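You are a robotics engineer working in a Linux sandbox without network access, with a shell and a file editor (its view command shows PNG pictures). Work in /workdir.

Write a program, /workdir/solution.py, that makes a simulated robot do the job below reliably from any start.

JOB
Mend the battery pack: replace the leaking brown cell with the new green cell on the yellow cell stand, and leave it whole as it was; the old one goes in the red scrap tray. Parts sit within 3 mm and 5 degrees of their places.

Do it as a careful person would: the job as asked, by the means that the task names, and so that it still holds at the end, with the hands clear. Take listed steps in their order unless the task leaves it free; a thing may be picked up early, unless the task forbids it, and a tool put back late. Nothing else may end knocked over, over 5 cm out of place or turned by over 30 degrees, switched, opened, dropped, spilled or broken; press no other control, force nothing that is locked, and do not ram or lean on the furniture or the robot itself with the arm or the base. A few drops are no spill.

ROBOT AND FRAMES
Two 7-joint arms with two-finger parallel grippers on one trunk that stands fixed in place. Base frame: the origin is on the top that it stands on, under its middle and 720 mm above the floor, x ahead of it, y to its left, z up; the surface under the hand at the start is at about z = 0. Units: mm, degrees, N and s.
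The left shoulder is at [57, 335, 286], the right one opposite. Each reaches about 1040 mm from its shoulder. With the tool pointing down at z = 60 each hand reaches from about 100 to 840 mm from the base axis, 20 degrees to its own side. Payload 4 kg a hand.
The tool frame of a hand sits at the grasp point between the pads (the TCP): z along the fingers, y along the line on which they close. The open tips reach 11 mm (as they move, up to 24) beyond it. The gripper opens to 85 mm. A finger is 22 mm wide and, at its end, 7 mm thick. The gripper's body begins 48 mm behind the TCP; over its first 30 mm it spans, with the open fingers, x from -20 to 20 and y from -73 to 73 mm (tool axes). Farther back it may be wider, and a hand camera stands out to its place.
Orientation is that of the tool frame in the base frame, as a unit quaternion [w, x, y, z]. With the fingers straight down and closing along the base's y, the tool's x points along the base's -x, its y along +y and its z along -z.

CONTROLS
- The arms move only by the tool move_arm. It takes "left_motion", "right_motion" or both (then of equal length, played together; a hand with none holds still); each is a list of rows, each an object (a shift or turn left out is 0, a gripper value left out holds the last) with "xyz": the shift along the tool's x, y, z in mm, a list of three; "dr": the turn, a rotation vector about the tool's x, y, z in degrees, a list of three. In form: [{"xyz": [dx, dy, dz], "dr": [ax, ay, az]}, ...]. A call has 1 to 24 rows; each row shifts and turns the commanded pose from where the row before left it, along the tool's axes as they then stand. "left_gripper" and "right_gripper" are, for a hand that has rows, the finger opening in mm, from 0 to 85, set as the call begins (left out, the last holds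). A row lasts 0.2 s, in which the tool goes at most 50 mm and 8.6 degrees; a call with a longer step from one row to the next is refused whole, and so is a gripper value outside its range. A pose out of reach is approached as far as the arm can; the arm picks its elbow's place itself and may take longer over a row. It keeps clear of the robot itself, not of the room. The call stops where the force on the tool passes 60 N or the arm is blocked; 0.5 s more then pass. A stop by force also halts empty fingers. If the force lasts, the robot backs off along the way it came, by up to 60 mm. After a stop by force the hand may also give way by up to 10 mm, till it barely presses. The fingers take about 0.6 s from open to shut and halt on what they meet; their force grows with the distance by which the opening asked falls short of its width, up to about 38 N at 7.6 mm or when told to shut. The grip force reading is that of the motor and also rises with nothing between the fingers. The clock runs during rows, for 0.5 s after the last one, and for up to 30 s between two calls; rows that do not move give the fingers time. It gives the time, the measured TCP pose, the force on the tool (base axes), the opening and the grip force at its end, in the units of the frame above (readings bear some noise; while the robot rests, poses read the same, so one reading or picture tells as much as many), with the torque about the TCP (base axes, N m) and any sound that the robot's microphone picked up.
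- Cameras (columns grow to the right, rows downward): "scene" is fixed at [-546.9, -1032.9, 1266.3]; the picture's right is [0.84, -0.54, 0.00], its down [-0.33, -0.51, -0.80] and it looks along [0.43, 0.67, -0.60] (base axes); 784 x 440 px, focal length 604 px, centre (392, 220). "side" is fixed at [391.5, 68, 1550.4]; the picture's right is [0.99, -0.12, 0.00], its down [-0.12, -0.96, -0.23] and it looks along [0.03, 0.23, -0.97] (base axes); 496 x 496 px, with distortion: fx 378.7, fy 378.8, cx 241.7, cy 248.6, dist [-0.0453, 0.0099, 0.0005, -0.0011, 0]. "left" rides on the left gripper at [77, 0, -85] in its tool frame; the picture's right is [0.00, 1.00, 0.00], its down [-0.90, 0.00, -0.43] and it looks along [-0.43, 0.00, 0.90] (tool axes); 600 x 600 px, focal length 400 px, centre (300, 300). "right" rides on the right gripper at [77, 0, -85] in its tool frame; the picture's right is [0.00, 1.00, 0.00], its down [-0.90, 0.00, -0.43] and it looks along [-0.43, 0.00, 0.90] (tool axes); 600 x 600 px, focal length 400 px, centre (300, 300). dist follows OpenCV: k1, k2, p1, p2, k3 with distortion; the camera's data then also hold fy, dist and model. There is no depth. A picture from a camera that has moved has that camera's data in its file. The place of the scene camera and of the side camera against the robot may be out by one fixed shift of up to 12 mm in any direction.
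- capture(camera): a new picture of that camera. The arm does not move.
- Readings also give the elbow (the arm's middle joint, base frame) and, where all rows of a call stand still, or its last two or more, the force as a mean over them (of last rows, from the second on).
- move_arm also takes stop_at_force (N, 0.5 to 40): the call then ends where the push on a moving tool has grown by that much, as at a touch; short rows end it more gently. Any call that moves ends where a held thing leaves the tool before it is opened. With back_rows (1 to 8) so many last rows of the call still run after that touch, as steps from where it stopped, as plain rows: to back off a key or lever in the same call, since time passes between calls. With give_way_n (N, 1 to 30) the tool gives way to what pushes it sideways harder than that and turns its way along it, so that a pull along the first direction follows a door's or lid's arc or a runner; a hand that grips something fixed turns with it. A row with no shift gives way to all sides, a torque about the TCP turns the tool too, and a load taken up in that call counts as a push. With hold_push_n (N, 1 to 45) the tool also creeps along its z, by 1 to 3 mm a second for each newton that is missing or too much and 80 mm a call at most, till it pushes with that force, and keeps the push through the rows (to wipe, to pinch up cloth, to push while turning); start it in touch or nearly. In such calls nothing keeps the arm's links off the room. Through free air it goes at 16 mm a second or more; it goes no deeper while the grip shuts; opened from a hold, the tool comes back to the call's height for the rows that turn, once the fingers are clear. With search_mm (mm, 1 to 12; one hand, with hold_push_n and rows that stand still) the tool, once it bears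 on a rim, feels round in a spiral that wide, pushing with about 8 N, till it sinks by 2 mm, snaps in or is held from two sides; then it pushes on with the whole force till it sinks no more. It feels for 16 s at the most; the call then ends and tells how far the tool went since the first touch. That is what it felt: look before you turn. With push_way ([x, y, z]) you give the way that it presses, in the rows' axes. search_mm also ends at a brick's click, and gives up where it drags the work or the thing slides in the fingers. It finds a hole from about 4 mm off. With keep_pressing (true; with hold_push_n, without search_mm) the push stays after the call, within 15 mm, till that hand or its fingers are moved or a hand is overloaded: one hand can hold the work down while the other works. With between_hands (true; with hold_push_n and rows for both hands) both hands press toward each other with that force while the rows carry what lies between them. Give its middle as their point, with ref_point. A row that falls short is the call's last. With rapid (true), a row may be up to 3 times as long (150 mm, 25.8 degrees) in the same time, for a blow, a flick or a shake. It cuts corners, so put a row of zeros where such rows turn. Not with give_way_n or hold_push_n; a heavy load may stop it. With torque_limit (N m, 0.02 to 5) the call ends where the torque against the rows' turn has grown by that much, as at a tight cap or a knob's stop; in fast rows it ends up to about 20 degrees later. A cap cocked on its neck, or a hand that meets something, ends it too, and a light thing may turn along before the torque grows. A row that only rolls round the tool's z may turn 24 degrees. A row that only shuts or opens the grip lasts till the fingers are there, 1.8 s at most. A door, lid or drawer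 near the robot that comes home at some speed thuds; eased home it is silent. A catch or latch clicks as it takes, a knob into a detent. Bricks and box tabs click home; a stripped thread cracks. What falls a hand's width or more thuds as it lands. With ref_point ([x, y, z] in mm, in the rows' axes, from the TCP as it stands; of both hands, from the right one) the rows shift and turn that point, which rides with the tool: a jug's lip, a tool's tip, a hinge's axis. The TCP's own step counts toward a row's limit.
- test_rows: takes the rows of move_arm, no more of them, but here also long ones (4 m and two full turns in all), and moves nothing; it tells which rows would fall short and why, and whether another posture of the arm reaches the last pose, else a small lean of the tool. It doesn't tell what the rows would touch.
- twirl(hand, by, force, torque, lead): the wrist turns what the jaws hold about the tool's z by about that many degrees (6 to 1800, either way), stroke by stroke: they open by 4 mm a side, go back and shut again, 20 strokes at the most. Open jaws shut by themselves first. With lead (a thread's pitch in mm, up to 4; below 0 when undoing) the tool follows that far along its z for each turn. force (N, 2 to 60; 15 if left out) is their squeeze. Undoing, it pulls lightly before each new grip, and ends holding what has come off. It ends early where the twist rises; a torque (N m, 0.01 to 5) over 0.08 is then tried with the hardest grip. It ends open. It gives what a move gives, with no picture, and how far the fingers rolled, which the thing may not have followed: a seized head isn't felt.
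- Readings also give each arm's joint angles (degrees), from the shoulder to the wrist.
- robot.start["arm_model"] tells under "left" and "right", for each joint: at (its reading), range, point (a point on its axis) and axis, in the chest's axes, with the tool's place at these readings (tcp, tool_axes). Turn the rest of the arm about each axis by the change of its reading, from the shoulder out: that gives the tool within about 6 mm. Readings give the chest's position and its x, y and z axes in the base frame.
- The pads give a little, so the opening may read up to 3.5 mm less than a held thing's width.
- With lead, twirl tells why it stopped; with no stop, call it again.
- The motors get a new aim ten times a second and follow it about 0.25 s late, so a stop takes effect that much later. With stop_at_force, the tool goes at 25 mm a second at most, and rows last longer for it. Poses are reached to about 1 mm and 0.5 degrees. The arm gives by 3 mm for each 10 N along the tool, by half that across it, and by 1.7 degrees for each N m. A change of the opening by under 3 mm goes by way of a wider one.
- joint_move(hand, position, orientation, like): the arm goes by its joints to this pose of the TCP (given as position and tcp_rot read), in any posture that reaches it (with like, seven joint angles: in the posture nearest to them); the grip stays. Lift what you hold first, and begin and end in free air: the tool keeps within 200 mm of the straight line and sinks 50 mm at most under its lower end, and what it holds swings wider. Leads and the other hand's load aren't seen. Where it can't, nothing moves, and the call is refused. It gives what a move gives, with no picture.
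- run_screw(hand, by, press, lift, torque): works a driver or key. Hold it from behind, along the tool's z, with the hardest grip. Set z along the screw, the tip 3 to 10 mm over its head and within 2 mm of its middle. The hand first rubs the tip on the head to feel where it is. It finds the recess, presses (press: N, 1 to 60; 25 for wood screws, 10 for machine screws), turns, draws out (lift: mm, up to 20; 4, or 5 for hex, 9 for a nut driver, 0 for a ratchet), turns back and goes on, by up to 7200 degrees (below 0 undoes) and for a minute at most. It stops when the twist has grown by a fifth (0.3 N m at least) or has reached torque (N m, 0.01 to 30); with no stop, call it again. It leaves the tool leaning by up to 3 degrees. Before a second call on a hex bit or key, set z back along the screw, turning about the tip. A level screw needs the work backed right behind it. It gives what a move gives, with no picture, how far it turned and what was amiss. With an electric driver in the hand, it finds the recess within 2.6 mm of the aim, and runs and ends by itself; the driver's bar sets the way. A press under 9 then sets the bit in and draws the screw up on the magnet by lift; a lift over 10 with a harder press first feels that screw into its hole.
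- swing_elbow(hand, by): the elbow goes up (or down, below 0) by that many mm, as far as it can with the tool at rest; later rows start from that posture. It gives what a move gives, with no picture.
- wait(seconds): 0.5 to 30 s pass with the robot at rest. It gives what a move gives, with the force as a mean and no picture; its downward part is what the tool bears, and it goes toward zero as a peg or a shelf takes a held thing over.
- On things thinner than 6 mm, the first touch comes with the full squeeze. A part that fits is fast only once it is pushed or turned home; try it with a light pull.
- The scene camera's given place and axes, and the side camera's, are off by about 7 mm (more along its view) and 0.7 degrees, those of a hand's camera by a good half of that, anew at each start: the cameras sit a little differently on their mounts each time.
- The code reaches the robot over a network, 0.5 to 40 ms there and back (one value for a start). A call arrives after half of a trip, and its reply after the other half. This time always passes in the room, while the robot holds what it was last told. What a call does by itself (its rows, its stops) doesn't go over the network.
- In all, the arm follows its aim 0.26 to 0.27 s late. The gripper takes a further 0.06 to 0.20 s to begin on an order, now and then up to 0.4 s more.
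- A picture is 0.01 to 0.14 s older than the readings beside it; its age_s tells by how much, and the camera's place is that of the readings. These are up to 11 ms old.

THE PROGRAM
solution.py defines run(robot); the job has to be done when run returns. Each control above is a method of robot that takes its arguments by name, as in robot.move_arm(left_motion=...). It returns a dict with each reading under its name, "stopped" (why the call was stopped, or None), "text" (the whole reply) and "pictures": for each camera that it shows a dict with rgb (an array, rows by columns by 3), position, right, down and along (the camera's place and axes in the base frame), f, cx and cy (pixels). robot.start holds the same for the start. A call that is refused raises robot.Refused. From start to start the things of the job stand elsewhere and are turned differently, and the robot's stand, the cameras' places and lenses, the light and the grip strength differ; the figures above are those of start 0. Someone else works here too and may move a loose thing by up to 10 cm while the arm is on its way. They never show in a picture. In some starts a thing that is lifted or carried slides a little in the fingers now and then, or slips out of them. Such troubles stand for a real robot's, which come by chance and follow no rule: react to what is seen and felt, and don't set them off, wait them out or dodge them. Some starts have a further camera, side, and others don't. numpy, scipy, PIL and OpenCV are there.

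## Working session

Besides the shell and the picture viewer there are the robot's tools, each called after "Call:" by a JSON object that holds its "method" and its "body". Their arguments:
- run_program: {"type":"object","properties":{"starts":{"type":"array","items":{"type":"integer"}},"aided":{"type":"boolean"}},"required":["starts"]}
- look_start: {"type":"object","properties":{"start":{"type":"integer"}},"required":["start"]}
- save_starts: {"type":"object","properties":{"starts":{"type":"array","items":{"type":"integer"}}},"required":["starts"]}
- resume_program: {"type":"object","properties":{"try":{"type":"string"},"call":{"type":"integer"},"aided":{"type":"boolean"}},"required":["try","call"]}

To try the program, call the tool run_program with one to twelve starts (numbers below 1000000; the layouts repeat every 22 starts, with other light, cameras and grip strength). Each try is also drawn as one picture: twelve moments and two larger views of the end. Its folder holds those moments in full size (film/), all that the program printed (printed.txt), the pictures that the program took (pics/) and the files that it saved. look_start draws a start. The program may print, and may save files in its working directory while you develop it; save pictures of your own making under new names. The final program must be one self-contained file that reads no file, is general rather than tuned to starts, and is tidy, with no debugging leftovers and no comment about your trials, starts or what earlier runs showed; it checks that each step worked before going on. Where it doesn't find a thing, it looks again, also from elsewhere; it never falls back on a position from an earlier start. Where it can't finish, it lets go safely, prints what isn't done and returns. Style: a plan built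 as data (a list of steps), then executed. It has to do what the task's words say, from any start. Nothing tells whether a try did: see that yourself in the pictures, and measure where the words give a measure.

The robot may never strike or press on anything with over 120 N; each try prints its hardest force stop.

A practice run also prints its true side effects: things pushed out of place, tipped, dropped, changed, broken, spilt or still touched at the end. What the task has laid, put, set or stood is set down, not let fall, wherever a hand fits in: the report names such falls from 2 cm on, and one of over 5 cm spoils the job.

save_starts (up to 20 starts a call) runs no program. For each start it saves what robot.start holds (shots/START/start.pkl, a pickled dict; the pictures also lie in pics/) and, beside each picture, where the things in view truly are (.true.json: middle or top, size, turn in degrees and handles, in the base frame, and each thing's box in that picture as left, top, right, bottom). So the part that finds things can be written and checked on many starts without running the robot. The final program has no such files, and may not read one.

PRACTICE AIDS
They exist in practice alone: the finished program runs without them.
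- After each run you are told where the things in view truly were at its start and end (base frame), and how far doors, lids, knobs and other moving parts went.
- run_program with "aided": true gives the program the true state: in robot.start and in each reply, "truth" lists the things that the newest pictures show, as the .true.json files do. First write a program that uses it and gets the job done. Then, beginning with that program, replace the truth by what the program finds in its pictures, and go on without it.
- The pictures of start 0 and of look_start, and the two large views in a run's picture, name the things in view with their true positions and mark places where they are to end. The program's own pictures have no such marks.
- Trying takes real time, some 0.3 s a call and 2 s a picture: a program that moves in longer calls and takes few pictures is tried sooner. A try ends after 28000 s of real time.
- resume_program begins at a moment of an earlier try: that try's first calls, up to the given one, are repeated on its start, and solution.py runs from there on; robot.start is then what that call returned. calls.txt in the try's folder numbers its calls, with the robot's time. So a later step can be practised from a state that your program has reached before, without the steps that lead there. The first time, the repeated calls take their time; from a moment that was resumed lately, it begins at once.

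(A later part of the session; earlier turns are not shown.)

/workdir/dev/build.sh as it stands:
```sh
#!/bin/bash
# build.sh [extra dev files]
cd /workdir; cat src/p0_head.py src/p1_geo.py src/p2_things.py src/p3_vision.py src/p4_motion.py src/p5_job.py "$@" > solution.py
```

```bash
cd /workdir && (python dev/fake.py 0 1 2 3 4 5 6 7 8 9 10 > /tmp/a.txt 2>&1 & python dev/fake.py 11 12 13 14 15 16 17 18 19 20 21 > /tmp/b.txt 2>&1; wait); cat /tmp/a.txt /tmp/b.txt | cut -c1-330; dev/build.sh dev/dbg.py; python -c "import solution" && rm -f log.txt
```

```text
0 cpu22 sim275 c142 p37 hold56 l^cover:0 v315,-200l0t0h93 r^board:0 v90,150l0t0h114 r^old:13 v36,-198l49t62h103 r^new:0 v149,43l0t0h102 r^board:0 v155,65l0t0h111 r^cover:0 v155,65l0t0h102 r^cover:0 v155,65l0t0h0
1 cpu22 sim296 c151 p37 hold44 l^cover:0 v315,-250l0t0h96 r^board:0 v90,150l0t0h127 r^old:25 v36,-198l37t62h102 r^new:13 v124,10l13t0h108 r^board:0 v132,31l0t0h102 r^cover:0 v132,31l0t0h102 r^cover:0 v132,31l0t0h0
2 cpu27 sim335 c168 p41 hold44 l^cover:12 v40,125l12t0h102 r^board:0 v215,250l0t0h114 r^old:13 v36,-198l49t62h109 r^new:45 v390,-125l45t0h45 r^new:0 v175,109l0t0h119 r^board:0 v159,125l0t0h102 r^cover:0 v159,125l0t0h113 r^cover:0 v159,125l0t0h0
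3 cpu21 sim276 c149 p37 hold44 l^cover:12 v340,-225l12t0h104 r^board:0 v90,125l0t0h114 r^old:13 v36,-198l49t62h103 r^new:0 v175,164l0t0h102 r^board:0 v174,187l0t0h117 r^cover:0 v174,187l0t0h102 r^cover:0 v174,187l0t0h0
4 cpu21 sim356 c160 p37 hold56 l^cover:36 v340,-175l36t0h96 r^board:12 v65,125l12t0h114 r^old:25 v108,-23l37t62h127 r^new:13 v121,211l13t0h102 r^board:12 v99,217l12t0h102 r^cover:0 v99,217l0t0h109 r^cover:0 v99,217l0t0h0
5 cpu20 sim283 c145 p37 hold44 l^cover:0 v365,-150l0t0h104 r^board:0 v215,75l0t0h114 r^old:25 v36,-198l37t62h107 r^new:25 v122,38l25t0h102 r^board:0 v121,61l0t0h102 r^cover:0 v121,61l0t0h102 r^cover:0 v121,61l0t0h0
6 cpu20 sim342 c163 p37 hold56 l^cover:24 v315,-250l24t0h99 r^board:12 v215,300l12t0h114 r^old:25 v132,34l37t62h104 r^new:13 v117,194l13t0h102 r^board:12 v95,202l12t0h132 r^cover:12 v95,202l12t0h102 r^cover:12 v95,202l12t0h0
7 cpu19 sim284 c149 p37 hold44 l^cover:12 v365,-125l12t0h101 r^board:0 v90,125l0t0h114 r^old:13 v36,-198l49t62h103 r^new:25 v187,120l25t0h102 r^board:0 v190,143l0t0h102 r^cover:0 v190,143l0t0h102 r^cover:0 v190,143l0t0h0
8 cpu21 sim324 c158 p37 hold44 l^cover:0 v315,-250l0t0h123 r^board:0 v215,150l0t0h114 r^old:13 v36,-198l49t62h109 r^new:13 v148,56l13t0h102 r^board:0 v132,72l0t0h102 r^cover:0 v132,72l0t0h104 r^cover:0 v132,72l0t0h0
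9 cpu20 sim312 c149 p37 hold44 l^cover:12 v315,-250l12t0h101 r^board:0 v65,125l0t0h114 r^old:13 v36,-198l49t62h99 r^new:0 v170,155l0t0h102 r^board:0 v152,170l0t0h102 r^cover:0 v152,170l0t0h102 r^cover:0 v152,170l0t0h0
10 cpu23 sim324 c162 p37 hold32 r^cover:0 v340,-250l0t0h102 r^board:0 v165,100l0t0h114 r^old:13 v36,-198l49t62h111 r^new:0 v112,174l0t0h102 r^board:12 v126,192l12t0h132 r^cover:0 v126,192l0t0h250 r^cover:0 v126,192l0t0h0
11 cpu19 sim288 c147 p37 hold44 l^cover:0 v315,-250l0t0h94 r^board:0 v265,-125l0t0h114 r^old:13 v36,-198l49t62h120 r^new:0 v197,35l0t0h111 r^board:0 v201,58l0t0h102 r^cover:0 v201,58l0t0h113 r^cover:0 v201,58l0t0h0
12 cpu31 sim393 c201 p45 hold44 l^cover:12 v340,-225l12t0h97 r^board:0 v390,-325l0t0h146 r^old:13 v36,-198l49t62h107 r^new:35 v231,-328l35t90h45 r^new:55 v265,-150l35t0h104 r^new:0 v152,105l0t0h102 r^board:0 v145,127l0t0h132 r^cover:0 v145,127l0t0h111 r^cover:0 v145,127l0t0h0
13 cpu21 sim310 c151 p37 hold56 l^cover:0 v315,-225l0t0h102 r^board:0 v115,150l0t0h114 r^old:13 v36,-198l49t62h108 r^new:13 v147,22l13t0h102 r^board:0 v161,41l0t0h114 r^cover:0 v161,41l0t0h109 r^cover:0 v161,41l0t0h0
14 cpu20 sim305 c159 p37 hold44 l^cover:12 v365,-175l12t0h108 r^board:0 v15,150l0t0h114 r^old:13 v36,-198l49t62h118 r^new:13 v113,89l13t0h102 r^board:0 v108,111l0t0h113 r^cover:0 v108,111l0t0h206 r^cover:0 v108,111l0t0h0
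15 cpu22 sim316 c152 p37 hold56 l^cover:24 v340,-225l24t0h98 r^board:0 v65,150l0t0h114 r^old:13 v36,-198l49t62h109 r^new:0 v173,191l0t0h102 r^board:0 v154,204l0t0h102 r^cover:0 v154,204l0t0h102 r^cover:0 v154,204l0t0h0
16 cpu21 sim294 c149 p37 hold32 l^cover:24 v340,-175l24t0h95 r^board:0 v190,25l0t0h114 r^old:13 v36,-198l49t62h113 r^new:0 v95,158l0t0h102 r^board:0 v118,160l0t0h102 r^cover:0 v118,160l0t0h132 r^cover:0 v118,160l0t0h0
17 cpu19 sim298 c151 p37 hold56 l^cover:24 v315,-225l24t0h96 r^board:0 v215,50l0t0h114 r^old:13 v36,-198l49t62h111 r^new:0 v125,152l0t0h102 r^board:0 v132,174l0t0h102 r^cover:12 v132,174l12t0h108 r^cover:0 v132,174l0t0h0
18 cpu23 sim319 c158 p37 hold56 l^cover:12 v365,-200l12t0h129 r^board:0 v190,125l0t0h114 r^old:25 v36,-198l37t62h99 r^new:25 v140,27l25t0h102 r^board:0 v126,46l0t0h102 r^cover:12 v126,46l12t0h118 r^cover:12 v126,46l12t0h0
19 cpu18 sim291 c149 p37 hold44 l^cover:0 v340,-225l0t0h102 r^board:0 v115,100l0t0h114 r^old:13 v36,-198l49t62h108 r^new:0 v200,29l0t0h102 r^board:0 v202,52l0t0h102 r^cover:0 v202,52l0t0h116 r^cover:0 v202,52l0t0h0
20 cpu18 sim270 c152 p37 hold44 l^cover:12 v315,-250l12t0h100 r^board:0 v240,100l0t0h114 r^old:13 v36,-198l49t62h103 r^new:0 v144,120l0t0h104 r^board:0 v141,143l0t0h102 r^cover:0 v141,143l0t0h114 r^cover:0 v141,143l0t0h0
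21 cpu21 sim302 c156 p37 hold44 l^cover:24 v365,-150l24t0h104 r^board:0 v65,150l0t0h114 r^old:13 v36,-198l49t62h126 r^new:13 v196,166l13t0h132 r^board:0 v198,189l0t0h102 r^cover:0 v198,189l0t0h111 r^cover:0 v198,189l0t0h0
```

Call:
{"method": "run_program", "body": {"starts": [2200,2201,2202,2203,2204,2205,2206,2207,2208,2209,2210], "aided": true}}

```text
start 2200: the program ran to its end; ended at 333 s after 182 calls; force stops 0; side effects: none; picture: runs/039_start2200/film.png
truly, at the start (base frame, mm): battery pack case middle [150.0, 48.0, 39.0], turned -106.0 degrees; green cell middle [248.0, 41.0, 33.0], turned -26.0 degrees; pack cover middle [155.0, 65.0, 61.0], turned -106.0 degrees; red scrap tray top [60.0, -170.0, 3.0], turned -90.0 degrees; leaflet middle [393.0, 160.0, 133.0], turned -93.0 degrees; yellow cell stand middle [180.0, -125.0, 10.0], turned -90.0 degrees
truly, at the end (base frame, mm): battery pack case middle [149.0, 46.0, 39.0], turned -107.0 degrees; green cell middle [148.0, 40.0, 37.0], turned -138.0 degrees; pack cover middle [154.0, 63.0, 61.0], turned -106.0 degrees; leaking brown cell middle [51.0, -184.0, 12.0], turned 140.0 degrees; red scrap tray top [60.0, -170.0, 3.0], turned -90.0 degrees; alcohol bottle cap middle [280.0, -660.0, 117.0], turned 90.0 degrees; parts washing cup middle [320.0, -560.0, 25.0], turned 90.0 degrees; cleaning alcohol bottle middle [280.0, -660.0, 58.0], turned 90.0 degrees; dusting brush middle [148.0, -515.0, 4.0], turned 10.0 degrees; blackened fuse middle [150.0, -400.0, 3.0], turned 100.0 degrees
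truly, parts that move: spares drawer slides from 0 (shut) to 280 (open) mm: 0 at the start, 0 to 0 on the way, 0 at the end; tool drawer slides from 0 (shut) to 280 (open) mm: 0 at the start, 0 to 0 on the way, 0 at the end
The pack is mended.

start 2201: the program ran to its end; ended at 372 s after 203 calls; force stops 0; side effects: none; picture: runs/039_start2201/film.png
truly, at the start (base frame, mm): battery pack case middle [126.0, 15.0, 39.0], turned -111.0 degrees; green cell middle [242.0, -5.0, 33.0], turned 158.0 degrees; pack cover middle [132.0, 31.0, 61.0], turned -111.0 degrees; red scrap tray top [60.0, -170.0, 3.0], turned -90.0 degrees; leaflet middle [396.0, 69.0, 133.0], turned -88.0 degrees; parts washing cup middle [320.0, -560.0, 25.0], turned 90.0 degrees
truly, at the end (base frame, mm): battery pack case middle [125.0, 15.0, 39.0], turned -112.0 degrees; pack cover middle [131.0, 31.0, 61.0], turned -112.0 degrees; leaking brown cell middle [50.0, -181.0, 12.0], turned -37.0 degrees; red scrap tray top [60.0, -170.0, 3.0], turned -90.0 degrees; alcohol bottle cap middle [280.0, -660.0, 117.0], turned 90.0 degrees; parts washing cup middle [320.0, -560.0, 25.0], turned 90.0 degrees; cleaning alcohol bottle middle [280.0, -660.0, 58.0], turned 90.0 degrees; dusting brush middle [148.0, -515.0, 4.0], turned 10.0 degrees; blackened fuse middle [150.0, -400.0, 3.0], turned 100.0 degrees
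truly, parts that move: spares drawer slides from 0 (shut) to 280 (open) mm: 0 at the start, 0 to 0 on the way, 0 at the end
fit the cover: the right arm has lost the cover
The pack is mended.

start 2202: the program ran to its end; ended at 389 s after 207 calls; force stops 0; side effects: none; picture: runs/039_start2202/film.png
truly, at the start (base frame, mm): battery pack case middle [171.0, 113.0, 39.0], turned -45.0 degrees; green cell middle [285.0, -137.0, 9.0], turned -153.0 degrees; pack cover middle [159.0, 125.0, 61.0], turned -45.0 degrees; red scrap tray top [60.0, -170.0, 3.0], turned -90.0 degrees; leaflet middle [401.0, 191.0, 133.0], turned -95.0 degrees; yellow cell stand middle [233.0, -94.0, 10.0], turned -61.0 degrees
truly, at the end (base frame, mm): battery pack case middle [171.0, 113.0, 39.0], turned -45.0 degrees; green cell middle [126.0, 158.0, 37.0], turned -45.0 degrees; green cell middle [143.0, 141.0, 37.0], turned -45.0 degrees; green cell middle [175.0, 109.0, 37.0], turned 45.0 degrees; blue contact board middle [159.0, 125.0, 76.0], turned -45.0 degrees; pack cover middle [159.0, 125.0, 61.0], turned -45.0 degrees; leaking brown cell middle [54.0, -188.0, 12.0], turned -40.0 degrees; red scrap tray top [60.0, -170.0, 3.0], turned -90.0 degrees; alcohol bottle cap middle [280.0, -660.0, 117.0], turned 90.0 degrees; parts washing cup middle [320.0, -560.0, 25.0], turned 90.0 degrees; cleaning alcohol bottle middle [280.0, -660.0, 58.0], turned 90.0 degrees; dusting brush middle [148.0, -515.0, 4.0], turned 10.0 degrees
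truly, parts that move: spares drawer slides from 0 (shut) to 280 (open) mm: 0 at the start, 0 to 0 on the way, 0 at the end
The pack is mended.

start 2203: the program ran to its end; ended at 333 s after 189 calls; force stops 0; side effects: none; picture: runs/039_start2203/film.png
truly, at the start (base frame, mm): battery pack case middle [175.0, 170.0, 39.0], turned -88.0 degrees; green cell middle [209.0, -7.0, 33.0], turned -6.0 degrees; pack cover middle [174.0, 187.0, 61.0], turned -88.0 degrees; red scrap tray top [60.0, -170.0, 3.0], turned -90.0 degrees; leaflet middle [401.0, 99.0, 133.0], turned -90.0 degrees; yellow cell stand middle [180.0, -125.0, 10.0], turned -90.0 degrees; soldering station plug middle [774.0, 500.0, 20.0], turned 90.0 degrees; soldering station switch middle [764.0, 669.0, 47.0], slid to 0.0 (shut 0.0, open 8.0)
truly, at the end (base frame, mm): battery pack case middle [175.0, 169.0, 39.0], turned -88.0 degrees; pack cover middle [174.0, 187.0, 61.0], turned -88.0 degrees; leaking brown cell middle [52.0, -187.0, 12.0], turned -40.0 degrees; red scrap tray top [60.0, -170.0, 3.0], turned -90.0 degrees; alcohol bottle cap middle [280.0, -660.0, 117.0], turned 90.0 degrees; parts washing cup middle [320.0, -560.0, 25.0], turned 90.0 degrees; cleaning alcohol bottle middle [280.0, -660.0, 58.0], turned 90.0 degrees; dusting brush middle [148.0, -515.0, 4.0], turned 10.0 degrees; blackened fuse middle [150.0, -400.0, 3.0], turned 100.0 degrees
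truly, parts that move: soldering station switch slides from 0 (shut) to 8 (open) mm: 0 at the start, 0 to 0 on the way, 0 at the end; spares drawer slides from 0 (shut) to 280 (open) mm: 0 at the start, 0 to 0 on the way, 0 at the end; tool drawer slides from 0 (shut) to 280 (open) mm: 0 at the start, 0 to 0 on the way, 0 at the end
The pack is mended.

start 2204: the program ran to its end; ended at 828 s after 373 calls; force stops 0; side effects: none; picture: runs/039_start2204/film.png
truly, at the start (base frame, mm): battery pack case middle [116.0, 212.0, 39.0], turned -15.0 degrees; green cell middle [124.0, -107.0, 33.0], turned -178.0 degrees; pack cover middle [99.0, 217.0, 61.0], turned -15.0 degrees; red scrap tray top [129.0, 7.0, 3.0], turned 95.0 degrees; leaflet middle [383.0, 181.0, 133.0], turned -84.0 degrees; yellow cell stand middle [180.0, -125.0, 10.0], turned -90.0 degrees; red scrap tray middle [129.0, 7.0, 12.0], turned 95.0 degrees; soldering station switch middle [764.0, 669.0, 47.0], slid to 0.0 (shut 0.0, open 8.0); soldering station middle [788.0, 635.0, 12.0], turned 180.0 degrees; soldering heat dial middle [808.0, 667.0, 48.0], turned to 0.0 degrees (shut 0.0, open 120.0); soldering station plug middle [774.0, 500.0, 20.0], turned 90.0 degrees
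truly, at the end (base frame, mm): battery pack case middle [474.0, -302.0, 39.0], turned 0.0 degrees; green cell middle [479.0, -302.0, 37.0], turned 150.0 degrees; pack cover middle [457.0, -302.0, 61.0], turned 0.0 degrees; leaking brown cell middle [121.0, -9.0, 12.0], turned -35.0 degrees; red scrap tray top [129.0, 7.0, 3.0], turned 95.0 degrees; alcohol bottle cap middle [280.0, -660.0, 117.0], turned 90.0 degrees; parts washing cup middle [320.0, -560.0, 25.0], turned 90.0 degrees; cleaning alcohol bottle middle [280.0, -660.0, 58.0], turned 90.0 degrees; dusting brush middle [148.0, -515.0, 4.0], turned 10.0 degrees; blackened fuse middle [150.0, -400.0, 3.0], turned 100.0 degrees
truly, parts that move: soldering station switch slides from 0 (shut) to 8 (open) mm: 0 at the start, 0 to 0 on the way, 0 at the end; soldering heat dial turns from 0 (shut) to 120 (open) degrees: 0 at the start, 0 to 0 on the way, 0 at the end; spares drawer slides from 0 (shut) to 280 (open) mm: 0 at the start, 0 to 0 on the way, 0 at the end
fit the contact board: the right arm has lost the board
fit the contact board: not found: board
fit the cover: the cover is not in its seat
fit the cover: the right arm has lost the cover
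fit the cover: the cover touched something too early
fit the cover: the pack is not where it was
fit the cover: not found: pack
fit the cover: not found: pack
fit the cover: not found: pack
fit the cover: not found: pack
Not done: fit the cover; press the cover home and try it; take the hands away

start 2205: the program ran to its end; ended at 351 s after 191 calls; force stops 0; side effects: none; picture: runs/039_start2205/film.png
truly, at the start (base frame, mm): battery pack case middle [121.0, 44.0, 39.0], turned -88.0 degrees; green cell middle [153.0, -203.0, 33.0], turned -57.0 degrees; pack cover middle [121.0, 61.0, 61.0], turned -88.0 degrees; red scrap tray top [60.0, -170.0, 3.0], turned -90.0 degrees; leaflet middle [393.0, 188.0, 133.0], turned -78.0 degrees; yellow cell stand middle [180.0, -125.0, 10.0], turned -90.0 degrees; parts washing cup middle [320.0, -560.0, 25.0], turned 90.0 degrees
truly, at the end (base frame, mm): battery pack case middle [121.0, 44.0, 39.0], turned -88.0 degrees; green cell middle [121.0, 38.0, 37.0], turned 9.0 degrees; pack cover middle [120.0, 61.0, 61.0], turned -88.0 degrees; leaking brown cell middle [51.0, -183.0, 12.0], turned 141.0 degrees; red scrap tray top [60.0, -170.0, 3.0], turned -90.0 degrees; alcohol bottle cap middle [280.0, -660.0, 117.0], turned 90.0 degrees; parts washing cup middle [320.0, -560.0, 25.0], turned 90.0 degrees; cleaning alcohol bottle middle [280.0, -660.0, 58.0], turned 90.0 degrees; dusting brush middle [148.0, -515.0, 4.0], turned 10.0 degrees; blackened fuse middle [150.0, -400.0, 3.0], turned 100.0 degrees
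truly, parts that move: spares drawer slides from 0 (shut) to 280 (open) mm: 0 at the start, 0 to 0 on the way, 0 at the end; tool drawer slides from 0 (shut) to 280 (open) mm: 0 at the start, 0 to 0 on the way, 0 at the end
The pack is mended.

start 2206: the program ran to its end; ended at 418 s after 217 calls; force stops 0; side effects: none; picture: runs/039_start2206/film.png
truly, at the start (base frame, mm): battery pack case middle [111.0, 196.0, 39.0], turned -20.0 degrees; green cell middle [120.0, -105.0, 33.0], turned -9.0 degrees; pack cover middle [95.0, 202.0, 61.0], turned -20.0 degrees; red scrap tray top [168.0, 29.0, 3.0], turned 172.0 degrees; leaflet middle [408.0, 66.0, 133.0], turned -91.0 degrees; red scrap tray middle [168.0, 29.0, 12.0], turned 172.0 degrees; yellow cell stand middle [180.0, -125.0, 10.0], turned -90.0 degrees; soldering station plug middle [774.0, 500.0, 20.0], turned 90.0 degrees
truly, at the end (base frame, mm): battery pack case middle [113.0, 196.0, 39.0], turned -20.0 degrees; green cell middle [118.0, 194.0, 37.0], turned -120.0 degrees; pack cover middle [96.0, 202.0, 61.0], turned -20.0 degrees; leaking brown cell middle [152.0, 40.0, 12.0], turned 79.0 degrees; red scrap tray top [168.0, 29.0, 3.0], turned 172.0 degrees; parts washing cup middle [320.0, -560.0, 25.0], turned 90.0 degrees; dusting brush middle [148.0, -515.0, 4.0], turned 10.0 degrees; blackened fuse middle [150.0, -400.0, 3.0], turned 100.0 degrees
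truly, parts that move: spares drawer slides from 0 (shut) to 280 (open) mm: 0 at the start, 0 to 0 on the way, 0 at the end
The pack is mended.

start 2207: the program ran to its end; ended at 364 s after 206 calls; force stops 0; side effects: none; picture: runs/039_start2207/film.png
truly, at the start (base frame, mm): battery pack case middle [188.0, 126.0, 39.0], turned -97.0 degrees; green cell middle [202.0, -196.0, 33.0], turned -131.0 degrees; pack cover middle [190.0, 143.0, 61.0], turned -97.0 degrees; red scrap tray top [60.0, -170.0, 3.0], turned -90.0 degrees; leaflet middle [363.0, 210.0, 133.0], turned -86.0 degrees; soldering station plug middle [774.0, 500.0, 20.0], turned 90.0 degrees; soldering station cord middle [818.0, 515.0, 38.0]; soldering station switch middle [764.0, 669.0, 47.0], slid to 0.0 (shut 0.0, open 8.0); soldering station middle [788.0, 635.0, 12.0], turned 180.0 degrees; yellow cell stand middle [180.0, -125.0, 10.0], turned -90.0 degrees
truly, at the end (base frame, mm): battery pack case middle [188.0, 125.0, 39.0], turned -97.0 degrees; pack cover middle [190.0, 142.0, 61.0], turned -97.0 degrees; leaking brown cell middle [53.0, -188.0, 12.0], turned -40.0 degrees; red scrap tray top [60.0, -170.0, 3.0], turned -90.0 degrees; alcohol bottle cap middle [280.0, -660.0, 117.0], turned 90.0 degrees; parts washing cup middle [320.0, -560.0, 25.0], turned 90.0 degrees; cleaning alcohol bottle middle [280.0, -660.0, 58.0], turned 90.0 degrees; dusting brush middle [148.0, -515.0, 4.0], turned 10.0 degrees; blackened fuse middle [150.0, -400.0, 3.0], turned 100.0 degrees
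truly, parts that move: soldering station switch slides from 0 (shut) to 8 (open) mm: 0 at the start, 0 to 0 on the way, 0 at the end; spares drawer slides from 0 (shut) to 280 (open) mm: 0 at the start, 0 to 0 on the way, 0 at the end; tool drawer slides from 0 (shut) to 280 (open) mm: 0 at the start, 0 to 0 on the way, 0 at the end
The pack is mended.

start 2208: the program ran to its end; ended at 460 s after 249 calls; force stops 0; side effects: none; picture: runs/039_start2208/film.png
truly, at the start (base frame, mm): battery pack case middle [144.0, 59.0, 39.0], turned -45.0 degrees; green cell middle [101.0, 212.0, 33.0], turned -91.0 degrees; pack cover middle [132.0, 72.0, 61.0], turned -45.0 degrees; red scrap tray top [60.0, -170.0, 3.0], turned -90.0 degrees; leaflet middle [406.0, 78.0, 133.0], turned -107.0 degrees; yellow cell stand middle [180.0, -125.0, 10.0], turned -90.0 degrees; soldering station plug middle [774.0, 500.0, 20.0], turned 90.0 degrees
truly, at the end (base frame, mm): battery pack case middle [140.0, 60.0, 39.0], turned -45.0 degrees; pack cover middle [127.0, 72.0, 61.0], turned -45.0 degrees; leaking brown cell middle [53.0, -192.0, 12.0], turned -41.0 degrees; red scrap tray top [60.0, -170.0, 3.0], turned -90.0 degrees; alcohol bottle cap middle [280.0, -660.0, 117.0], turned 90.0 degrees; parts washing cup middle [320.0, -560.0, 25.0], turned 90.0 degrees; cleaning alcohol bottle middle [280.0, -660.0, 58.0], turned 90.0 degrees; dusting brush middle [148.0, -515.0, 4.0], turned 10.0 degrees; blackened fuse middle [150.0, -400.0, 3.0], turned 100.0 degrees
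truly, parts that move: spares drawer slides from 0 (shut) to 280 (open) mm: 0 at the start, 0 to 0 on the way, 0 at the end; tool drawer slides from 0 (shut) to 280 (open) mm: 0 at the start, 0 to 0 on the way, 0 at the end
fit the cover: the cover does not find its seat
The pack is mended.

start 2209: the program ran to its end; ended at 385 s after 207 calls; force stops 0; side effects: none; picture: runs/039_start2209/film.png
truly, at the start (base frame, mm): battery pack case middle [166.0, 158.0, 39.0], turned -40.0 degrees; green cell middle [217.0, -28.0, 33.0], turned -65.0 degrees; pack cover middle [152.0, 170.0, 61.0], turned -40.0 degrees; red scrap tray top [60.0, -170.0, 3.0], turned -90.0 degrees; leaflet middle [383.0, 78.0, 133.0], turned -87.0 degrees; yellow cell stand middle [180.0, -125.0, 10.0], turned -90.0 degrees; red scrap tray middle [60.0, -170.0, 12.0], turned -90.0 degrees; soldering station switch middle [764.0, 669.0, 47.0], slid to 0.0 (shut 0.0, open 8.0)
truly, at the end (base frame, mm): battery pack case middle [168.0, 150.0, 39.0], turned -42.0 degrees; green cell middle [173.0, 145.0, 37.0], turned -102.0 degrees; pack cover middle [155.0, 161.0, 61.0], turned -42.0 degrees; leaking brown cell middle [52.0, -185.0, 12.0], turned -40.0 degrees; red scrap tray top [60.0, -170.0, 3.0], turned -90.0 degrees; alcohol bottle cap middle [280.0, -660.0, 117.0], turned 90.0 degrees; parts washing cup middle [320.0, -560.0, 25.0], turned 90.0 degrees; cleaning alcohol bottle middle [280.0, -660.0, 58.0], turned 90.0 degrees; dusting brush middle [148.0, -515.0, 4.0], turned 10.0 degrees; blackened fuse middle [150.0, -400.0, 3.0], turned 100.0 degrees
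truly, parts that move: soldering station switch slides from 0 (shut) to 8 (open) mm: 0 at the start, 0 to 0 on the way, 0 at the end; spares drawer slides from 0 (shut) to 280 (open) mm: 0 at the start, 0 to 0 on the way, 0 at the end; tool drawer slides from 0 (shut) to 280 (open) mm: 0 at the start, 0 to 0 on the way, 0 at the end
The pack is mended.

start 2210: the program ran to its end; ended at 455 s after 237 calls; force stops 0; side effects: none; picture: runs/039_start2210/film.png
truly, at the start (base frame, mm): battery pack case middle [115.0, 178.0, 39.0], turned -128.0 degrees; green cell middle [193.0, 14.0, 33.0], turned 151.0 degrees; pack cover middle [126.0, 192.0, 61.0], turned -128.0 degrees; red scrap tray top [60.0, -170.0, 3.0], turned -90.0 degrees; leaflet middle [359.0, 84.0, 133.0], turned -94.0 degrees; soldering station switch middle [764.0, 669.0, 47.0], slid to 0.0 (shut 0.0, open 8.0); soldering station plug middle [774.0, 500.0, 20.0], turned 90.0 degrees; soldering station cord middle [818.0, 515.0, 38.0]; soldering station middle [788.0, 635.0, 12.0], turned 180.0 degrees; soldering heat dial middle [808.0, 667.0, 48.0], turned to 0.0 degrees (shut 0.0, open 120.0); yellow cell stand middle [180.0, -125.0, 10.0], turned -90.0 degrees
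truly, at the end (base frame, mm): battery pack case middle [114.0, 178.0, 39.0], turned -128.0 degrees; green cell middle [110.0, 173.0, 37.0], turned -172.0 degrees; pack cover middle [124.0, 191.0, 61.0], turned -129.0 degrees; leaking brown cell middle [53.0, -192.0, 12.0], turned -40.0 degrees; red scrap tray top [60.0, -170.0, 3.0], turned -90.0 degrees; alcohol bottle cap middle [280.0, -660.0, 117.0], turned 90.0 degrees; parts washing cup middle [320.0, -560.0, 25.0], turned 90.0 degrees; cleaning alcohol bottle middle [280.0, -660.0, 58.0], turned 90.0 degrees; dusting brush middle [148.0, -515.0, 4.0], turned 10.0 degrees; blackened fuse middle [150.0, -400.0, 3.0], turned 100.0 degrees
truly, parts that move: soldering station switch slides from 0 (shut) to 8 (open) mm: 0 at the start, 0 to 0 on the way, 0 at the end; soldering heat dial turns from 0 (shut) to 120 (open) degrees: 0 at the start, 0 to 0 on the way, 0 at the end; spares drawer slides from 0 (shut) to 280 (open) mm: 0 at the start, 0 to 0 on the way, 0 at the end
take the cover off: the right arm finds no clear way
The pack is mended.
```

```bash
cd /workdir && sed -n '/== fit the contact board/,$p' runs/039_start2204/log.txt | cut -c1-220 | head -120
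```

```text
== fit the contact board t288 c137
  #27 board 0.88 n161 [ 63.8 124.7   7. ] err [-0.2 -0.3  0. ] yaw 0.1/0.0 tilt 0.0/0
  #28 board 0.99 n216 [ 64.8 125.    7. ] err [ 0.8  0.  -0. ] yaw 0.2/0.0 tilt 0.0/0
   grasp right board gap 16.0 tcp [ 69.  125.1  28.2] lean 12 F[-0.1 -0.1  0.2]
   t310 c147 right [ 68.5 124.1  55.1] F[ 0.   0.2 -0.3] gap 0.2 stopped in row 9 (right hand): the held thing left the tool; the commanded pose is now the measured one
fit the contact board: the right arm has lost the board
  #29 pack 0.92 n209 [119.2 211.5  39. ] err [ 0.2 -0.5  0. ] yaw -14.7/-15.0 tilt 0.0/0
  #30 board NOT SEEN
  #31 board NOT SEEN
  #32 board NOT SEEN
  #33 board NOT SEEN
  #34 board NOT SEEN
  #35 board NOT SEEN
  #36 board NOT SEEN
  #37 board NOT SEEN
fit the contact board: not found: board
  #38 pack 0.90 n209 [119.1 212.   39. ] err [ 0.1 -0.   0. ] yaw -14.7/-15.0 tilt 0.0/0
  #39 board NOT SEEN
  #40 board NOT SEEN
  #41 board NOT SEEN
  #42 board 0.59 n47 [ 65.5 124.9   7. ] err [ 0.5 -0.1  0. ] yaw 0.8/0.0 tilt 0.0/0
== fit the contact board t408 c185
  #43 board 0.84 n154 [ 65. 125.   7.] err [-0.  0.  0.] yaw 0.2/0.0 tilt 0.0/0
  #44 board 0.98 n120 [ 17.7 141.8   7. ] err [-0.3 -0.2  0. ] yaw 0.2/0.0 tilt 0.0/0
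  #45 board 1.00 n215 [ 18.1 141.5   7. ] err [ 0.1 -0.5  0. ] yaw 0.3/0.0 tilt 0.0/0
   grasp right board gap 15.9 tcp [ 22.2 142.   28.1] lean 12 F[0.2 0.2 0. ]
  #46 held board 0.99 n147 d [ 0.  0. -0.  0. -0.  0.] [ 17.5 142.1  53.4] err [0.5 0.1 0.4] yaw 0.3/0.0 tilt 0.1/0
  #47 held board 0.98 n147 d [ 0.  0. -0.  0. -0.  0.] [113.6 141.2 138.8] err [ 0.6  0.2 -0.2] yaw -14.7/-15.0 tilt 0.1/0
  #47 pack 0.82 n250 [119.4 212.1  39. ] err [0.4 0.1 0. ] yaw -14.7/-15.0 tilt 0.0/0
   seat [106.4 215.5  97.1]
   t441 c205 right [107.4 215.6  97.4] F[ 0.1 -0.3  0.6] gap 15.9 touch
  #48 pack 0.85 n360 [120.4 211.7  39. ] err [ 0.4 -0.3  0. ] yaw -14.5/-15.0 tilt 0.0/0
  #48 board 0.86 n133 [104.  216.1  76.3] err [1.  0.1 0.3] yaw -14.2/-15.0 tilt 3.4/0
== fit the cover t447 c210
  #49 cover 0.98 n482 [ 338.6 -175.3   31. ] err [ 0.6 -0.3  0. ] yaw 30.3/30.0 tilt 0.0/0
  #50 cover 0.91 n445 [ 339. -175.   31.] err [1. 0. 0.] yaw 30.2/30.0 tilt 0.0/0
   grasp right cover gap 41.9 tcp [ 369.8 -156.4   56.6] lean 0 F[-0.1  0.1  0.3]
  #51 held cover 0.97 n318 d [ 0. -0.  0. -0. -0.  0.] [ 339.3 -175.1   76.8] err [ 1.3  0.9 -0.2] yaw 30.1/30.0 tilt 0.2/0
  #52 held cover 0.93 n304 d [ 0. -0.  0. -0. -0.  0.] [ 51.8 136.8 133.3] err [ 0.8 -0.2  0.3] yaw -14.4/-14.0 tilt 0.3/0
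  #52 pack 0.87 n394 [120.2 212.7  39. ] err [0.2 0.7 0. ] yaw -14.6/-15.0 tilt 0.0/0
   seat [138.  208.   86.6]
   t491 c230 right [137.5 208.2  87. ] F[-0.6  0.1 -1.2] gap 41.9 touch heard: snap
  #53 pack 0.82 n574 [119.3 212.4  39. ] err [ 0.3 -0.6  0. ] yaw -14.6/-15.0 tilt 0.0/0
  #53 cover 0.78 n375 [103.3 221.6  57.6] err [ 1.3  3.6 -3.4] yaw -13.9/-15.0 tilt 7.5/0
fit the cover: the cover is not in its seat
  #54 pack 0.52 n217 [119.3 212.6  39. ] err [ 0.3 -0.4  0. ] yaw -14.7/-15.0 tilt 0.0/0
  #55 cover 0.88 n427 [103.  221.5  57.6] err [ 1.   3.5 -3.4] yaw -14.1/-15.0 tilt 7.5/0
  #56 cover 0.99 n474 [102.3 216.9  61.1] err [ 0.3 -1.1  0.1] yaw -14.8/-15.0 tilt 1.0/0
  #57 pack 0.97 n657 [119.1 213.   39. ] err [ 0.1 -0.   0. ] yaw -14.7/-15.0 tilt 0.0/0
   grasp right cover gap 42.0 tcp [136.4 208.   87.1] lean 0 F[-0.7 -0.1  1.8]
   t527 c249 right [137.2 207.9 140.9] F[ 0.4  0.5 -1. ] gap 0.0 stopped in row 16 (right hand): the held thing left the tool; the commanded pose is now the measured one
fit the cover: the right arm has lost the cover
  #58 pack NOT SEEN
  #59 cover 0.96 n323 [111.6 213.4  66.3] err [ 0.6 -1.6  5.3] yaw -14.4/-15.0 tilt 2.9/0
  #60 cover 0.98 n475 [111.8 215.9  61.3] err [0.8 0.9 0.3] yaw -14.5/-15.0 tilt 1.2/0
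  #61 cover 0.95 n464 [112.  215.3  61.3] err [1.  0.3 0.3] yaw -14.5/-15.0 tilt 1.2/0
   grasp right cover gap 42.1 tcp [131.1 208.9  86.9] lean 1 F[-0.1 -0.   0.1]
  #62 held cover 0.96 n396 d [ 0.  0. -0. -0. -0.  0.] [112.  216.5 123. ] err [1.  0.5 0. ] yaw -14.8/-15.0 tilt 1.4/1
  #63 held cover 0.98 n403 d [ 0.  0. -0. -0. -0.  0.] [ 364.7 -150.4   75.9] err [ 0.7  0.6 -0.1] yaw -0.2/0.0 tilt 0.3/1
   t582 c271 right [ 385.4 -150.9   87.2] F[-1.  -0.5 -2.2] gap 42.1 touch
fit the cover: the cover touched something too early
== fit the cover t588 c273
  #64 held cover 0.92 n382 d [ 0.  0. -0. -0. -0.  0.] [ 50.5 138.  132.6] err [ 0.5  0.  -0.4] yaw -14.6/-15.0 tilt 0.2/1
  #64 pack NOT SEEN
fit the cover: the pack is not where it was
  #65 held cover 0.94 n390 d [ 0.  0. -0. -0. -0.  0.] [105.4 214.7 222.7] err [ 1.4 -0.3 -0.3] yaw -14.9/-15.0 tilt 0.2/1
  #65 pack NOT SEEN
  #66 held cover 0.63 n257 d [ 0.  0. -0. -0. -0.  0.] [142.6  73.3 367.5] err [-0.4  0.3 -0.5] yaw -179.9/-180.0 tilt 0.3/0
  #66 pack NOT SEEN
  #67 held cover 0.67 n274 d [ 0.  0. -0. -0. -0.  0.] [ 172.6 -157.7  368.3] err [-0.4 -0.7  0.3] yaw 180.0/180.0 tilt 0.3/0
  #67 pack NOT SEEN
  #68 held cover 0.95 n390 d [ 0.  0. -0. -0. -0.  0.] [242.8 162.9 369.8] err [-0.2  0.9  0.8] yaw 110.2/110.0 tilt 12.0/12
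  #68 pack NOT SEEN
  #69 held cover 0.98 n401 d [ 0.  0. -0. -0. -0.  0.] [147.4 -85.1 369.7] err [-0.6  0.9  0.7] yaw 119.9/120.0 tilt 11.9/12
  #69 pack NOT SEEN
  #70 held cover 0.95 n389 d [ 0.  0. -0. -0. -0.  0.] [ 302.9 -233.   369.5] err [0.9 0.  0.5] yaw 20.1/20.0 tilt 12.1/12
  #70 pack NOT SEEN
  #71 held cover 0.96 n392 d [ 0.  0. -0. -0. -0.  0.] [ 219.4 -403.   369.3] err [ 1.4 -0.   0.3] yaw 0.1/0.0 tilt 12.0/12
  #71 pack NOT SEEN
  #72 held cover 0.97 n395 d [ 0.  0. -0. -0. -0.  0.] [ 533.  -312.9  369.6] err [1.  0.1 0.6] yaw 19.9/20.0 tilt 12.3/12
  #72 pack NOT SEEN
fit the cover: not found: pack
  #73 held cover 0.94 n384 d [ 0.  0. -0. -0. -0.  0.] [ 70.6 188.1 218.2] err [0.6 1.1 0.2] yaw 39.8/40.0 tilt 12.1/12
  #73 pack NOT SEEN
  #74 held cover 0.64 n260 d [ 0.  0. -0. -0. -0.  0.] [143.2  72.4 367.6] err [-0.8 -0.6 -0.4] yaw 179.9/180.0 tilt 0.1/0
  #74 pack NOT SEEN
  #75 held cover 0.67 n272 d [ 0.  0. -0. -0. -0.  0.] [ 172.6 -157.8  368.1] err [-0.4  0.2  0.1] yaw 179.9/180.0 tilt 0.1/0
  #75 pack NOT SEEN
  #76 held cover 0.96 n389 d [ 0.  0. -0. -0. -0.  0.] [242.7 163.4 369.5] err [-0.3  1.4  0.5] yaw 110.3/110.0 tilt 12.1/12
  #76 pack NOT SEEN
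  #77 held cover 0.99 n400 d [ 0.  0. -0. -0. -0.  0.] [147.5 -85.2 370.3] err [-0.5  0.8  0.3] yaw 119.8/120.0 tilt 11.9/12
  #77 pack NOT SEEN
  #78 held cover 0.96 n391 d [ 0.  0. -0. -0. -0.  0.] [ 302.3 -232.7  369.2] err [1.3 0.3 0.2] yaw 20.2/20.0 tilt 12.3/12
  #78 pack NOT SEEN
  #79 held cover 0.94 n384 d [ 0.  0. -0. -0. -0.  0.] [ 219.6 -402.8  369.9] err [ 0.6  0.2 -0.1] yaw 0.0/0.0 tilt 12.0/12
  #79 pack NOT SEEN
  #80 held cover 0.97 n395 d [ 0.  0. -0. -0. -0.  0.] [ 530.3 -302.2  369.1] err [ 1.3 -0.2  0.1] yaw -0.2/0.0 tilt 12.3/12
  #80 pack NOT SEEN
fit the cover: not found: pack
  #81 held cover 0.95 n382 d [ 0.  0. -0. -0. -0.  0.] [ 60.4 157.4 210. ] err [1.4 0.4 0. ] yaw -0.2/0.0 tilt 19.0/19
  #81 pack NOT SEEN
  #82 held cover 0.64 n259 d [ 0.  0. -0. -0. -0.  0.] [143.1  72.2 367.5] err [-0.9  0.2 -0.5] yaw 179.8/180.0 tilt 0.2/0
  #82 pack NOT SEEN
  #83 held cover 0.69 n279 d [ 0.  0. -0. -0. -0.  0.] [ 172.5 -158.2  367.5] err [-1.5 -0.2  0.5] yaw 179.8/180.0 tilt 0.2/0
  #83 pack NOT SEEN
  #84 held cover 0.97 n392 d [ 0.  0. -0. -0. -0.  0.] [242.6 162.7 369.6] err [-0.4  0.7  0.6] yaw 110.1/110.0 tilt 12.2/12
  #84 pack NOT SEEN
  #85 held cover 0.99 n402 d [ 0.  0. -0. -0. -0.  0.] [147.8 -84.9 369.5] err [-1.2  1.1  0.5] yaw 120.0/120.0 tilt 12.2/12
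  #85 pack NOT SEEN
  #86 held cover 0.96 n388 d [ 0.  0. -0. -0. -0.  0.] [ 302.4 -232.9  369.6] err [0.4 0.1 0.6] yaw 20.2/20.0 tilt 12.0/12
  #86 pack NOT SEEN
  #87 held cover 0.94 n384 d [ 0.  0. -0. -0. -0.  0.] [ 220.  -403.3  369.5] err [ 1.  -0.3  0.5] yaw 0.2/0.0 tilt 12.0/12
  #87 pack NOT SEEN
  #88 held cover 0.97 n397 d [ 0.  0. -0. -0. -0.  0.] [ 529.9 -303.   369.3] err [0.9 0.  0.3] yaw -0.1/0.0 tilt 12.0/12
  #88 pack NOT SEEN
fit the cover: not found: pack
  #89 held cover 0.94 n379 d [ 0.  0. -0. -0. -0.  0.] [105.2 157.6 214.3] err [ 1.2 -0.4  0.3] yaw -0.1/0.0 tilt 14.9/15
  #89 pack NOT SEEN
  #90 held cover 0.64 n259 d [ 0.  0. -0. -0. -0.  0.] [142.2  72.5 368. ] err [-0.8 -0.5  0. ] yaw 179.5/180.0 tilt 0.4/0
  #90 pack NOT SEEN
```

```bash
cd /workdir && for s in 2208 2209; do echo "#### $s"; sed -n '/== fit the cover/,$p' runs/039_start$s/log.txt | cut -c1-220 | head -60; done;  echo '### 2210'; sed -n '/== take the cover/,/== take the contact/p' runs/039_start2210/log.txt | cut -c1-220
```

```text
#### 2208
== fit the cover t309 c157
  #33 cover 0.99 n485 [ 315.4 -249.6   31. ] err [0.4 0.4 0. ] yaw 0.0/0.0 tilt 0.0/0
  #34 cover 0.83 n485 [ 315.4 -249.7   31. ] err [ 0.4  0.3 -0. ] yaw -0.0/0.0 tilt 0.0/0
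   grasp right cover gap 42.4 tcp [ 334.5 -251.6   56.4] lean 0 F[0.  0.1 0.4]
  #35 held cover 0.75 n459 d [-0. -0.  0. -0.  0. -0.] [ 316.1 -249.    77. ] err [0.1 0.  0. ] yaw -0.2/-1.0 tilt 0.3/0
  #36 held cover 0.87 n536 d [-0. -0.  0. -0.  0. -0.] [196.1 133.6 132.3] err [ 0.1 -0.4  3.3] yaw -45.4/-46.0 tilt 0.1/3
  #36 pack 0.88 n353 [143.7  57.4  39. ] err [-0.3 -0.6  0. ] yaw -45.6/-46.0 tilt 0.0/0
   seat [144.8  56.3  86.4]
   t347 c177 right [144.9  56.5  92.7] F[-0.2  0.1  0.4] gap 41.8 touch
  #37 held cover 0.94 n580 d [-0. -0.  0. -0.  0. -0.] [131.6  70.3  67.4] err [-0.4  0.3  3.4] yaw -45.9/-46.0 tilt 0.2/3
   weight -1.98
   t353 c182 right [144.   58.6  93.3] F[ 0.  -0.4  0.5] gap 41.8 touch
  #38 held cover 0.93 n576 d [-0. -0.  0. -0.  0. -0.] [130.6  72.2  67.9] err [-0.4  0.2  2.9] yaw -45.4/-45.0 tilt 0.1/3
   weight -1.65
   t359 c187 right [142.5  58.   93.2] F[0.2 0.1 1. ] gap 41.8 touch
  #39 held cover 0.93 n575 d [-0. -0.  0. -0.  0. -0.] [129.1  71.5  67.8] err [ 0.1 -0.5  2.8] yaw -45.5/-46.0 tilt 0.3/3
   weight -2.25
   t365 c192 right [141.6  59.   93.4] F[0.3 0.  0. ] gap 41.8 touch
  #40 held cover 0.93 n577 d [-0. -0.  0. -0.  0. -0.] [128.2  72.5  67.9] err [ 0.2 -0.5  2.9] yaw -45.5/-46.0 tilt 0.3/3
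   weight -0.41
   t371 c197 right [140.4  59.9  92.6] F[0.8 0.6 1.4] gap 41.8 touch
  #41 held cover 0.94 n580 d [-0. -0.  0. -0.  0. -0.] [127.1  73.7  67.3] err [ 0.1 -0.3  3.3] yaw -45.4/-46.0 tilt 0.5/2
   weight -0.31
   t377 c202 right [141.6  60.   92.3] F[-1.2 -0.1  0.2] gap 41.8 touch
  #42 held cover 0.92 n567 d [-0. -0.  0. -0.  0. -0.] [128.3  73.7  66.9] err [ 0.3 -0.3  2.9] yaw -45.9/-46.0 tilt 0.2/2
   weight -1.75
fit the cover: the cover does not find its seat
== fit the cover t387 c207
  #43 held cover 0.92 n568 d [-0. -0.  0. -0.  0. -0.] [214.6 225.4  75.3] err [-0.4 -0.6  3.3] yaw -90.0/-90.0 tilt 0.2/2
   t399 c212 right [215.1 205.9  61.7] F[ 0.4 -0.1 -1.5] gap 41.8 touch
  #44 cover 0.99 n488 [215.8 226.4  31. ] err [ 0.8 -0.6 -0. ] yaw -90.0/-90.0 tilt 0.0/0
  #45 cover 0.97 n567 [215.2 226.8  31. ] err [ 0.2 -0.2 -0. ] yaw -90.0/-90.0 tilt 0.0/0
   grasp right cover gap 42.0 tcp [215.2 206.3  55.5] lean 0 F[0.1 0.2 0.4]
  #46 held cover 0.93 n539 d [ 0.  0.  0.  0.  0. -0.] [214.6 227.5  77.5] err [-0.4  0.5 -0.5] yaw -90.0/-90.0 tilt 0.2/0
  #47 held cover 0.88 n513 d [ 0.  0.  0.  0.  0. -0.] [195.6 132.9 133.1] err [-0.4 -0.1  0.1] yaw -45.5/-46.0 tilt 0.3/0
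  #47 pack 0.92 n341 [140.5  60.   39. ] err [-0.5 -0.   0. ] yaw -45.6/-46.0 tilt 0.0/0
   seat [142.6  57.9  85.5]
   t432 c231 right [142.5  56.8  85.8] F[ 0.   0.1 -0.5] gap 42.0 touch heard: snap
  #48 pack 0.97 n547 [140.5  58.7  39. ] err [0.5 0.7 0. ] yaw -45.5/-46.0 tilt 0.0/0
  #48 cover 0.96 n538 [127.9  71.1  62. ] err [-0.1  0.1  1. ] yaw -45.6/-46.0 tilt 1.3/0
== press the cover home and try it t435 c235
  #49 pack 0.88 n531 [140.3  59.1  39. ] err [0.3 1.1 0. ] yaw -45.5/-46.0 tilt 0.0/0
   grasp right cover gap 42.1 tcp [155.1  45.2  87.1] lean 0 F[-0.1  0.   0. ]
   t447 c242 right [155.   45.3  87.1] F[0.1 0.9 0.2] gap 42.1 touch
   weight 3.79
   t452 c245 right [153.7  45.8  87.1] F[ 0.5  0.1 -0.2] gap 42.1 touch
== take the hands away t455 c247
The pack is mended.
#### 2209
== fit the cover t295 c151
  #33 cover 0.98 n481 [ 315.  -249.8   31. ] err [-0.   0.2  0. ] yaw -0.0/0.0 tilt 0.0/0
  #34 cover 0.86 n450 [ 315. -250.   31.] err [ 0.  0. -0.] yaw -0.0/0.0 tilt 0.0/0
   grasp right cover gap 41.7 tcp [ 314.4 -250.    56.9] lean 0 F[0.1 0.  0.1]
  #35 held cover 0.69 n351 d [-0.  0.  0.  0. -0.  0.] [ 315.1 -250.4   76.6] err [ 0.1 -0.4  0.6] yaw -0.0/0.0 tilt 0.3/0
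  #36 held cover 0.85 n430 d [-0.  0.  0.  0. -0.  0.] [239.9 206.  132.7] err [-0.1 -0.  -0.3] yaw -43.1/-43.0 tilt 0.2/0
  #36 pack 0.85 n325 [168.7 149.   39. ] err [-1.3  0.  -0. ] yaw -42.7/-43.0 tilt 0.0/0
   seat [155.4 161.3  86.9]
   t332 c173 right [155.2 161.7 126.4] F[ 0.   0.1 -1.4] gap 41.7 touch
  #37 held cover 0.86 n440 d [ 0.3 -0.5 -0.9 -0.1 -1.2  0.1] [155.5 160.8 101.4] err [-0.5 -0.2  0.4] yaw -42.6/-42.0 tilt 1.2/1
   weight 0.72
   t342 c178 right [155.6 159.9  92.6] F[ 1.  -0.5 -0.3] gap 41.7 touch
  #38 held cover 0.88 n449 d [ 0.  0.  0.  0.  0. -0.] [155.5 159.3  67.6] err [-0.5 -0.7  0.6] yaw -42.6/-42.0 tilt 0.1/0
   weight 0.58
   t348 c183 right [159.2 161.5  92.5] F[-0.6  0.3  0.6] gap 41.7 touch
  #39 held cover 0.88 n451 d [ 0.  0.  0.  0.  0. -0.] [158.9 161.   67.5] err [-0.1  0.   0.5] yaw -43.1/-43.0 tilt 0.5/0
   weight -2.14
   t354 c188 right [154.9 161.9  87.2] F[ 0.7  0.3 -0.3] gap 41.7 touch heard: snap
  #40 pack 0.99 n557 [167.1 149.5  39. ] err [-0.9 -0.5 -0. ] yaw -42.7/-42.0 tilt 0.0/0
  #40 cover 0.97 n546 [154.1 161.5  62. ] err [-0.9 -0.5  1. ] yaw -42.7/-42.0 tilt 0.9/0
== press the cover home and try it t358 c192
  #41 pack 0.86 n493 [167.1 149.8  39. ] err [-0.9 -0.2 -0. ] yaw -42.7/-42.0 tilt 0.0/0
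   grasp right cover gap 42.0 tcp [155.1 162.1  86.8] lean 0 F[ 0.2 -0.1  0.2]
   t369 c199 right [154.7 161.7  86.9] F[0.2 2.  0.3] gap 42.0 touch
   weight 4.11
   t375 c202 right [155.  161.4  87. ] F[-0.1 -0.7  0.2] gap 42.0 touch
== take the hands away t378 c204
The pack is mended.
### 2210
== take the cover off t37 c23
  #9 pack 0.96 n680 [114.8 177.5  39. ] err [-0.2 -0.5  0. ] yaw -127.9/-128.0 tilt 0.0/0
   REFUSED [ 57.2  15.2  -2.   96.1   2.7  68.7 -41.8] [ 82.7  37.4   0.   83.5   0.   59.1 -30.6] [125.6 191.3 149. ] [128.8  36.2  10.1]
take the cover off: the right arm finds no clear way
  #10 pack 0.99 n558 [114.8 178.   39. ] err [-0.2 -0.   0. ] yaw -128.0/-128.0 tilt 0.0/0
== take the cover off t106 c50
  #11 pack 0.98 n673 [114.7 177.6  39. ] err [-0.3 -0.4  0. ] yaw -128.0/-128.0 tilt 0.0/0
  #12 pack 0.97 n524 [114.8 173.8  39. ] err [-0.2 -4.2  0. ] yaw -127.6/-128.0 tilt 0.0/0
   grasp left cover gap 42.1 tcp [133.9 202.7  90.2] lean 24 F[ 0.1 -0.3  0.4]
   t149 c67 right [ 74.6 106.6  46.9] F[-0.2 -0.3  2.4] gap 0.1 touch
   t153 c69 left [135.2 203.6 101.2] F[-0.2  0.3  0. ] gap 42.1  heard: pop
   weight 0.68
  #13 held cover 0.94 n463 d [ 0. -0.  0. -0.  0.  0.] [125.8 192.2 123.9] err [-0.2  0.2 -0.1] yaw -127.8/-128.0 tilt 0.3/0
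  #14 held cover 0.69 n344 d [ 0.1 -0.5 -0.1 -0.1  1.1  0.1] [ 314.7 -251.1   76. ] err [-0.3 -0.1 -0. ] yaw -0.3/0.0 tilt 1.5/0
   t193 c89 left [ 301.3 -249.9   61.3] F[0.1 0.7 0.5] gap 42.1 touch
  mount left [-2.14, -3.13, 0.49, -0.03, -0.0, 0.2] [114.7 177.6  39. ] err [-0.3 -0.4  0. ] yaw -128.0/-128.0 tilt 0.0/0
== take the contact board off t207 c97
```

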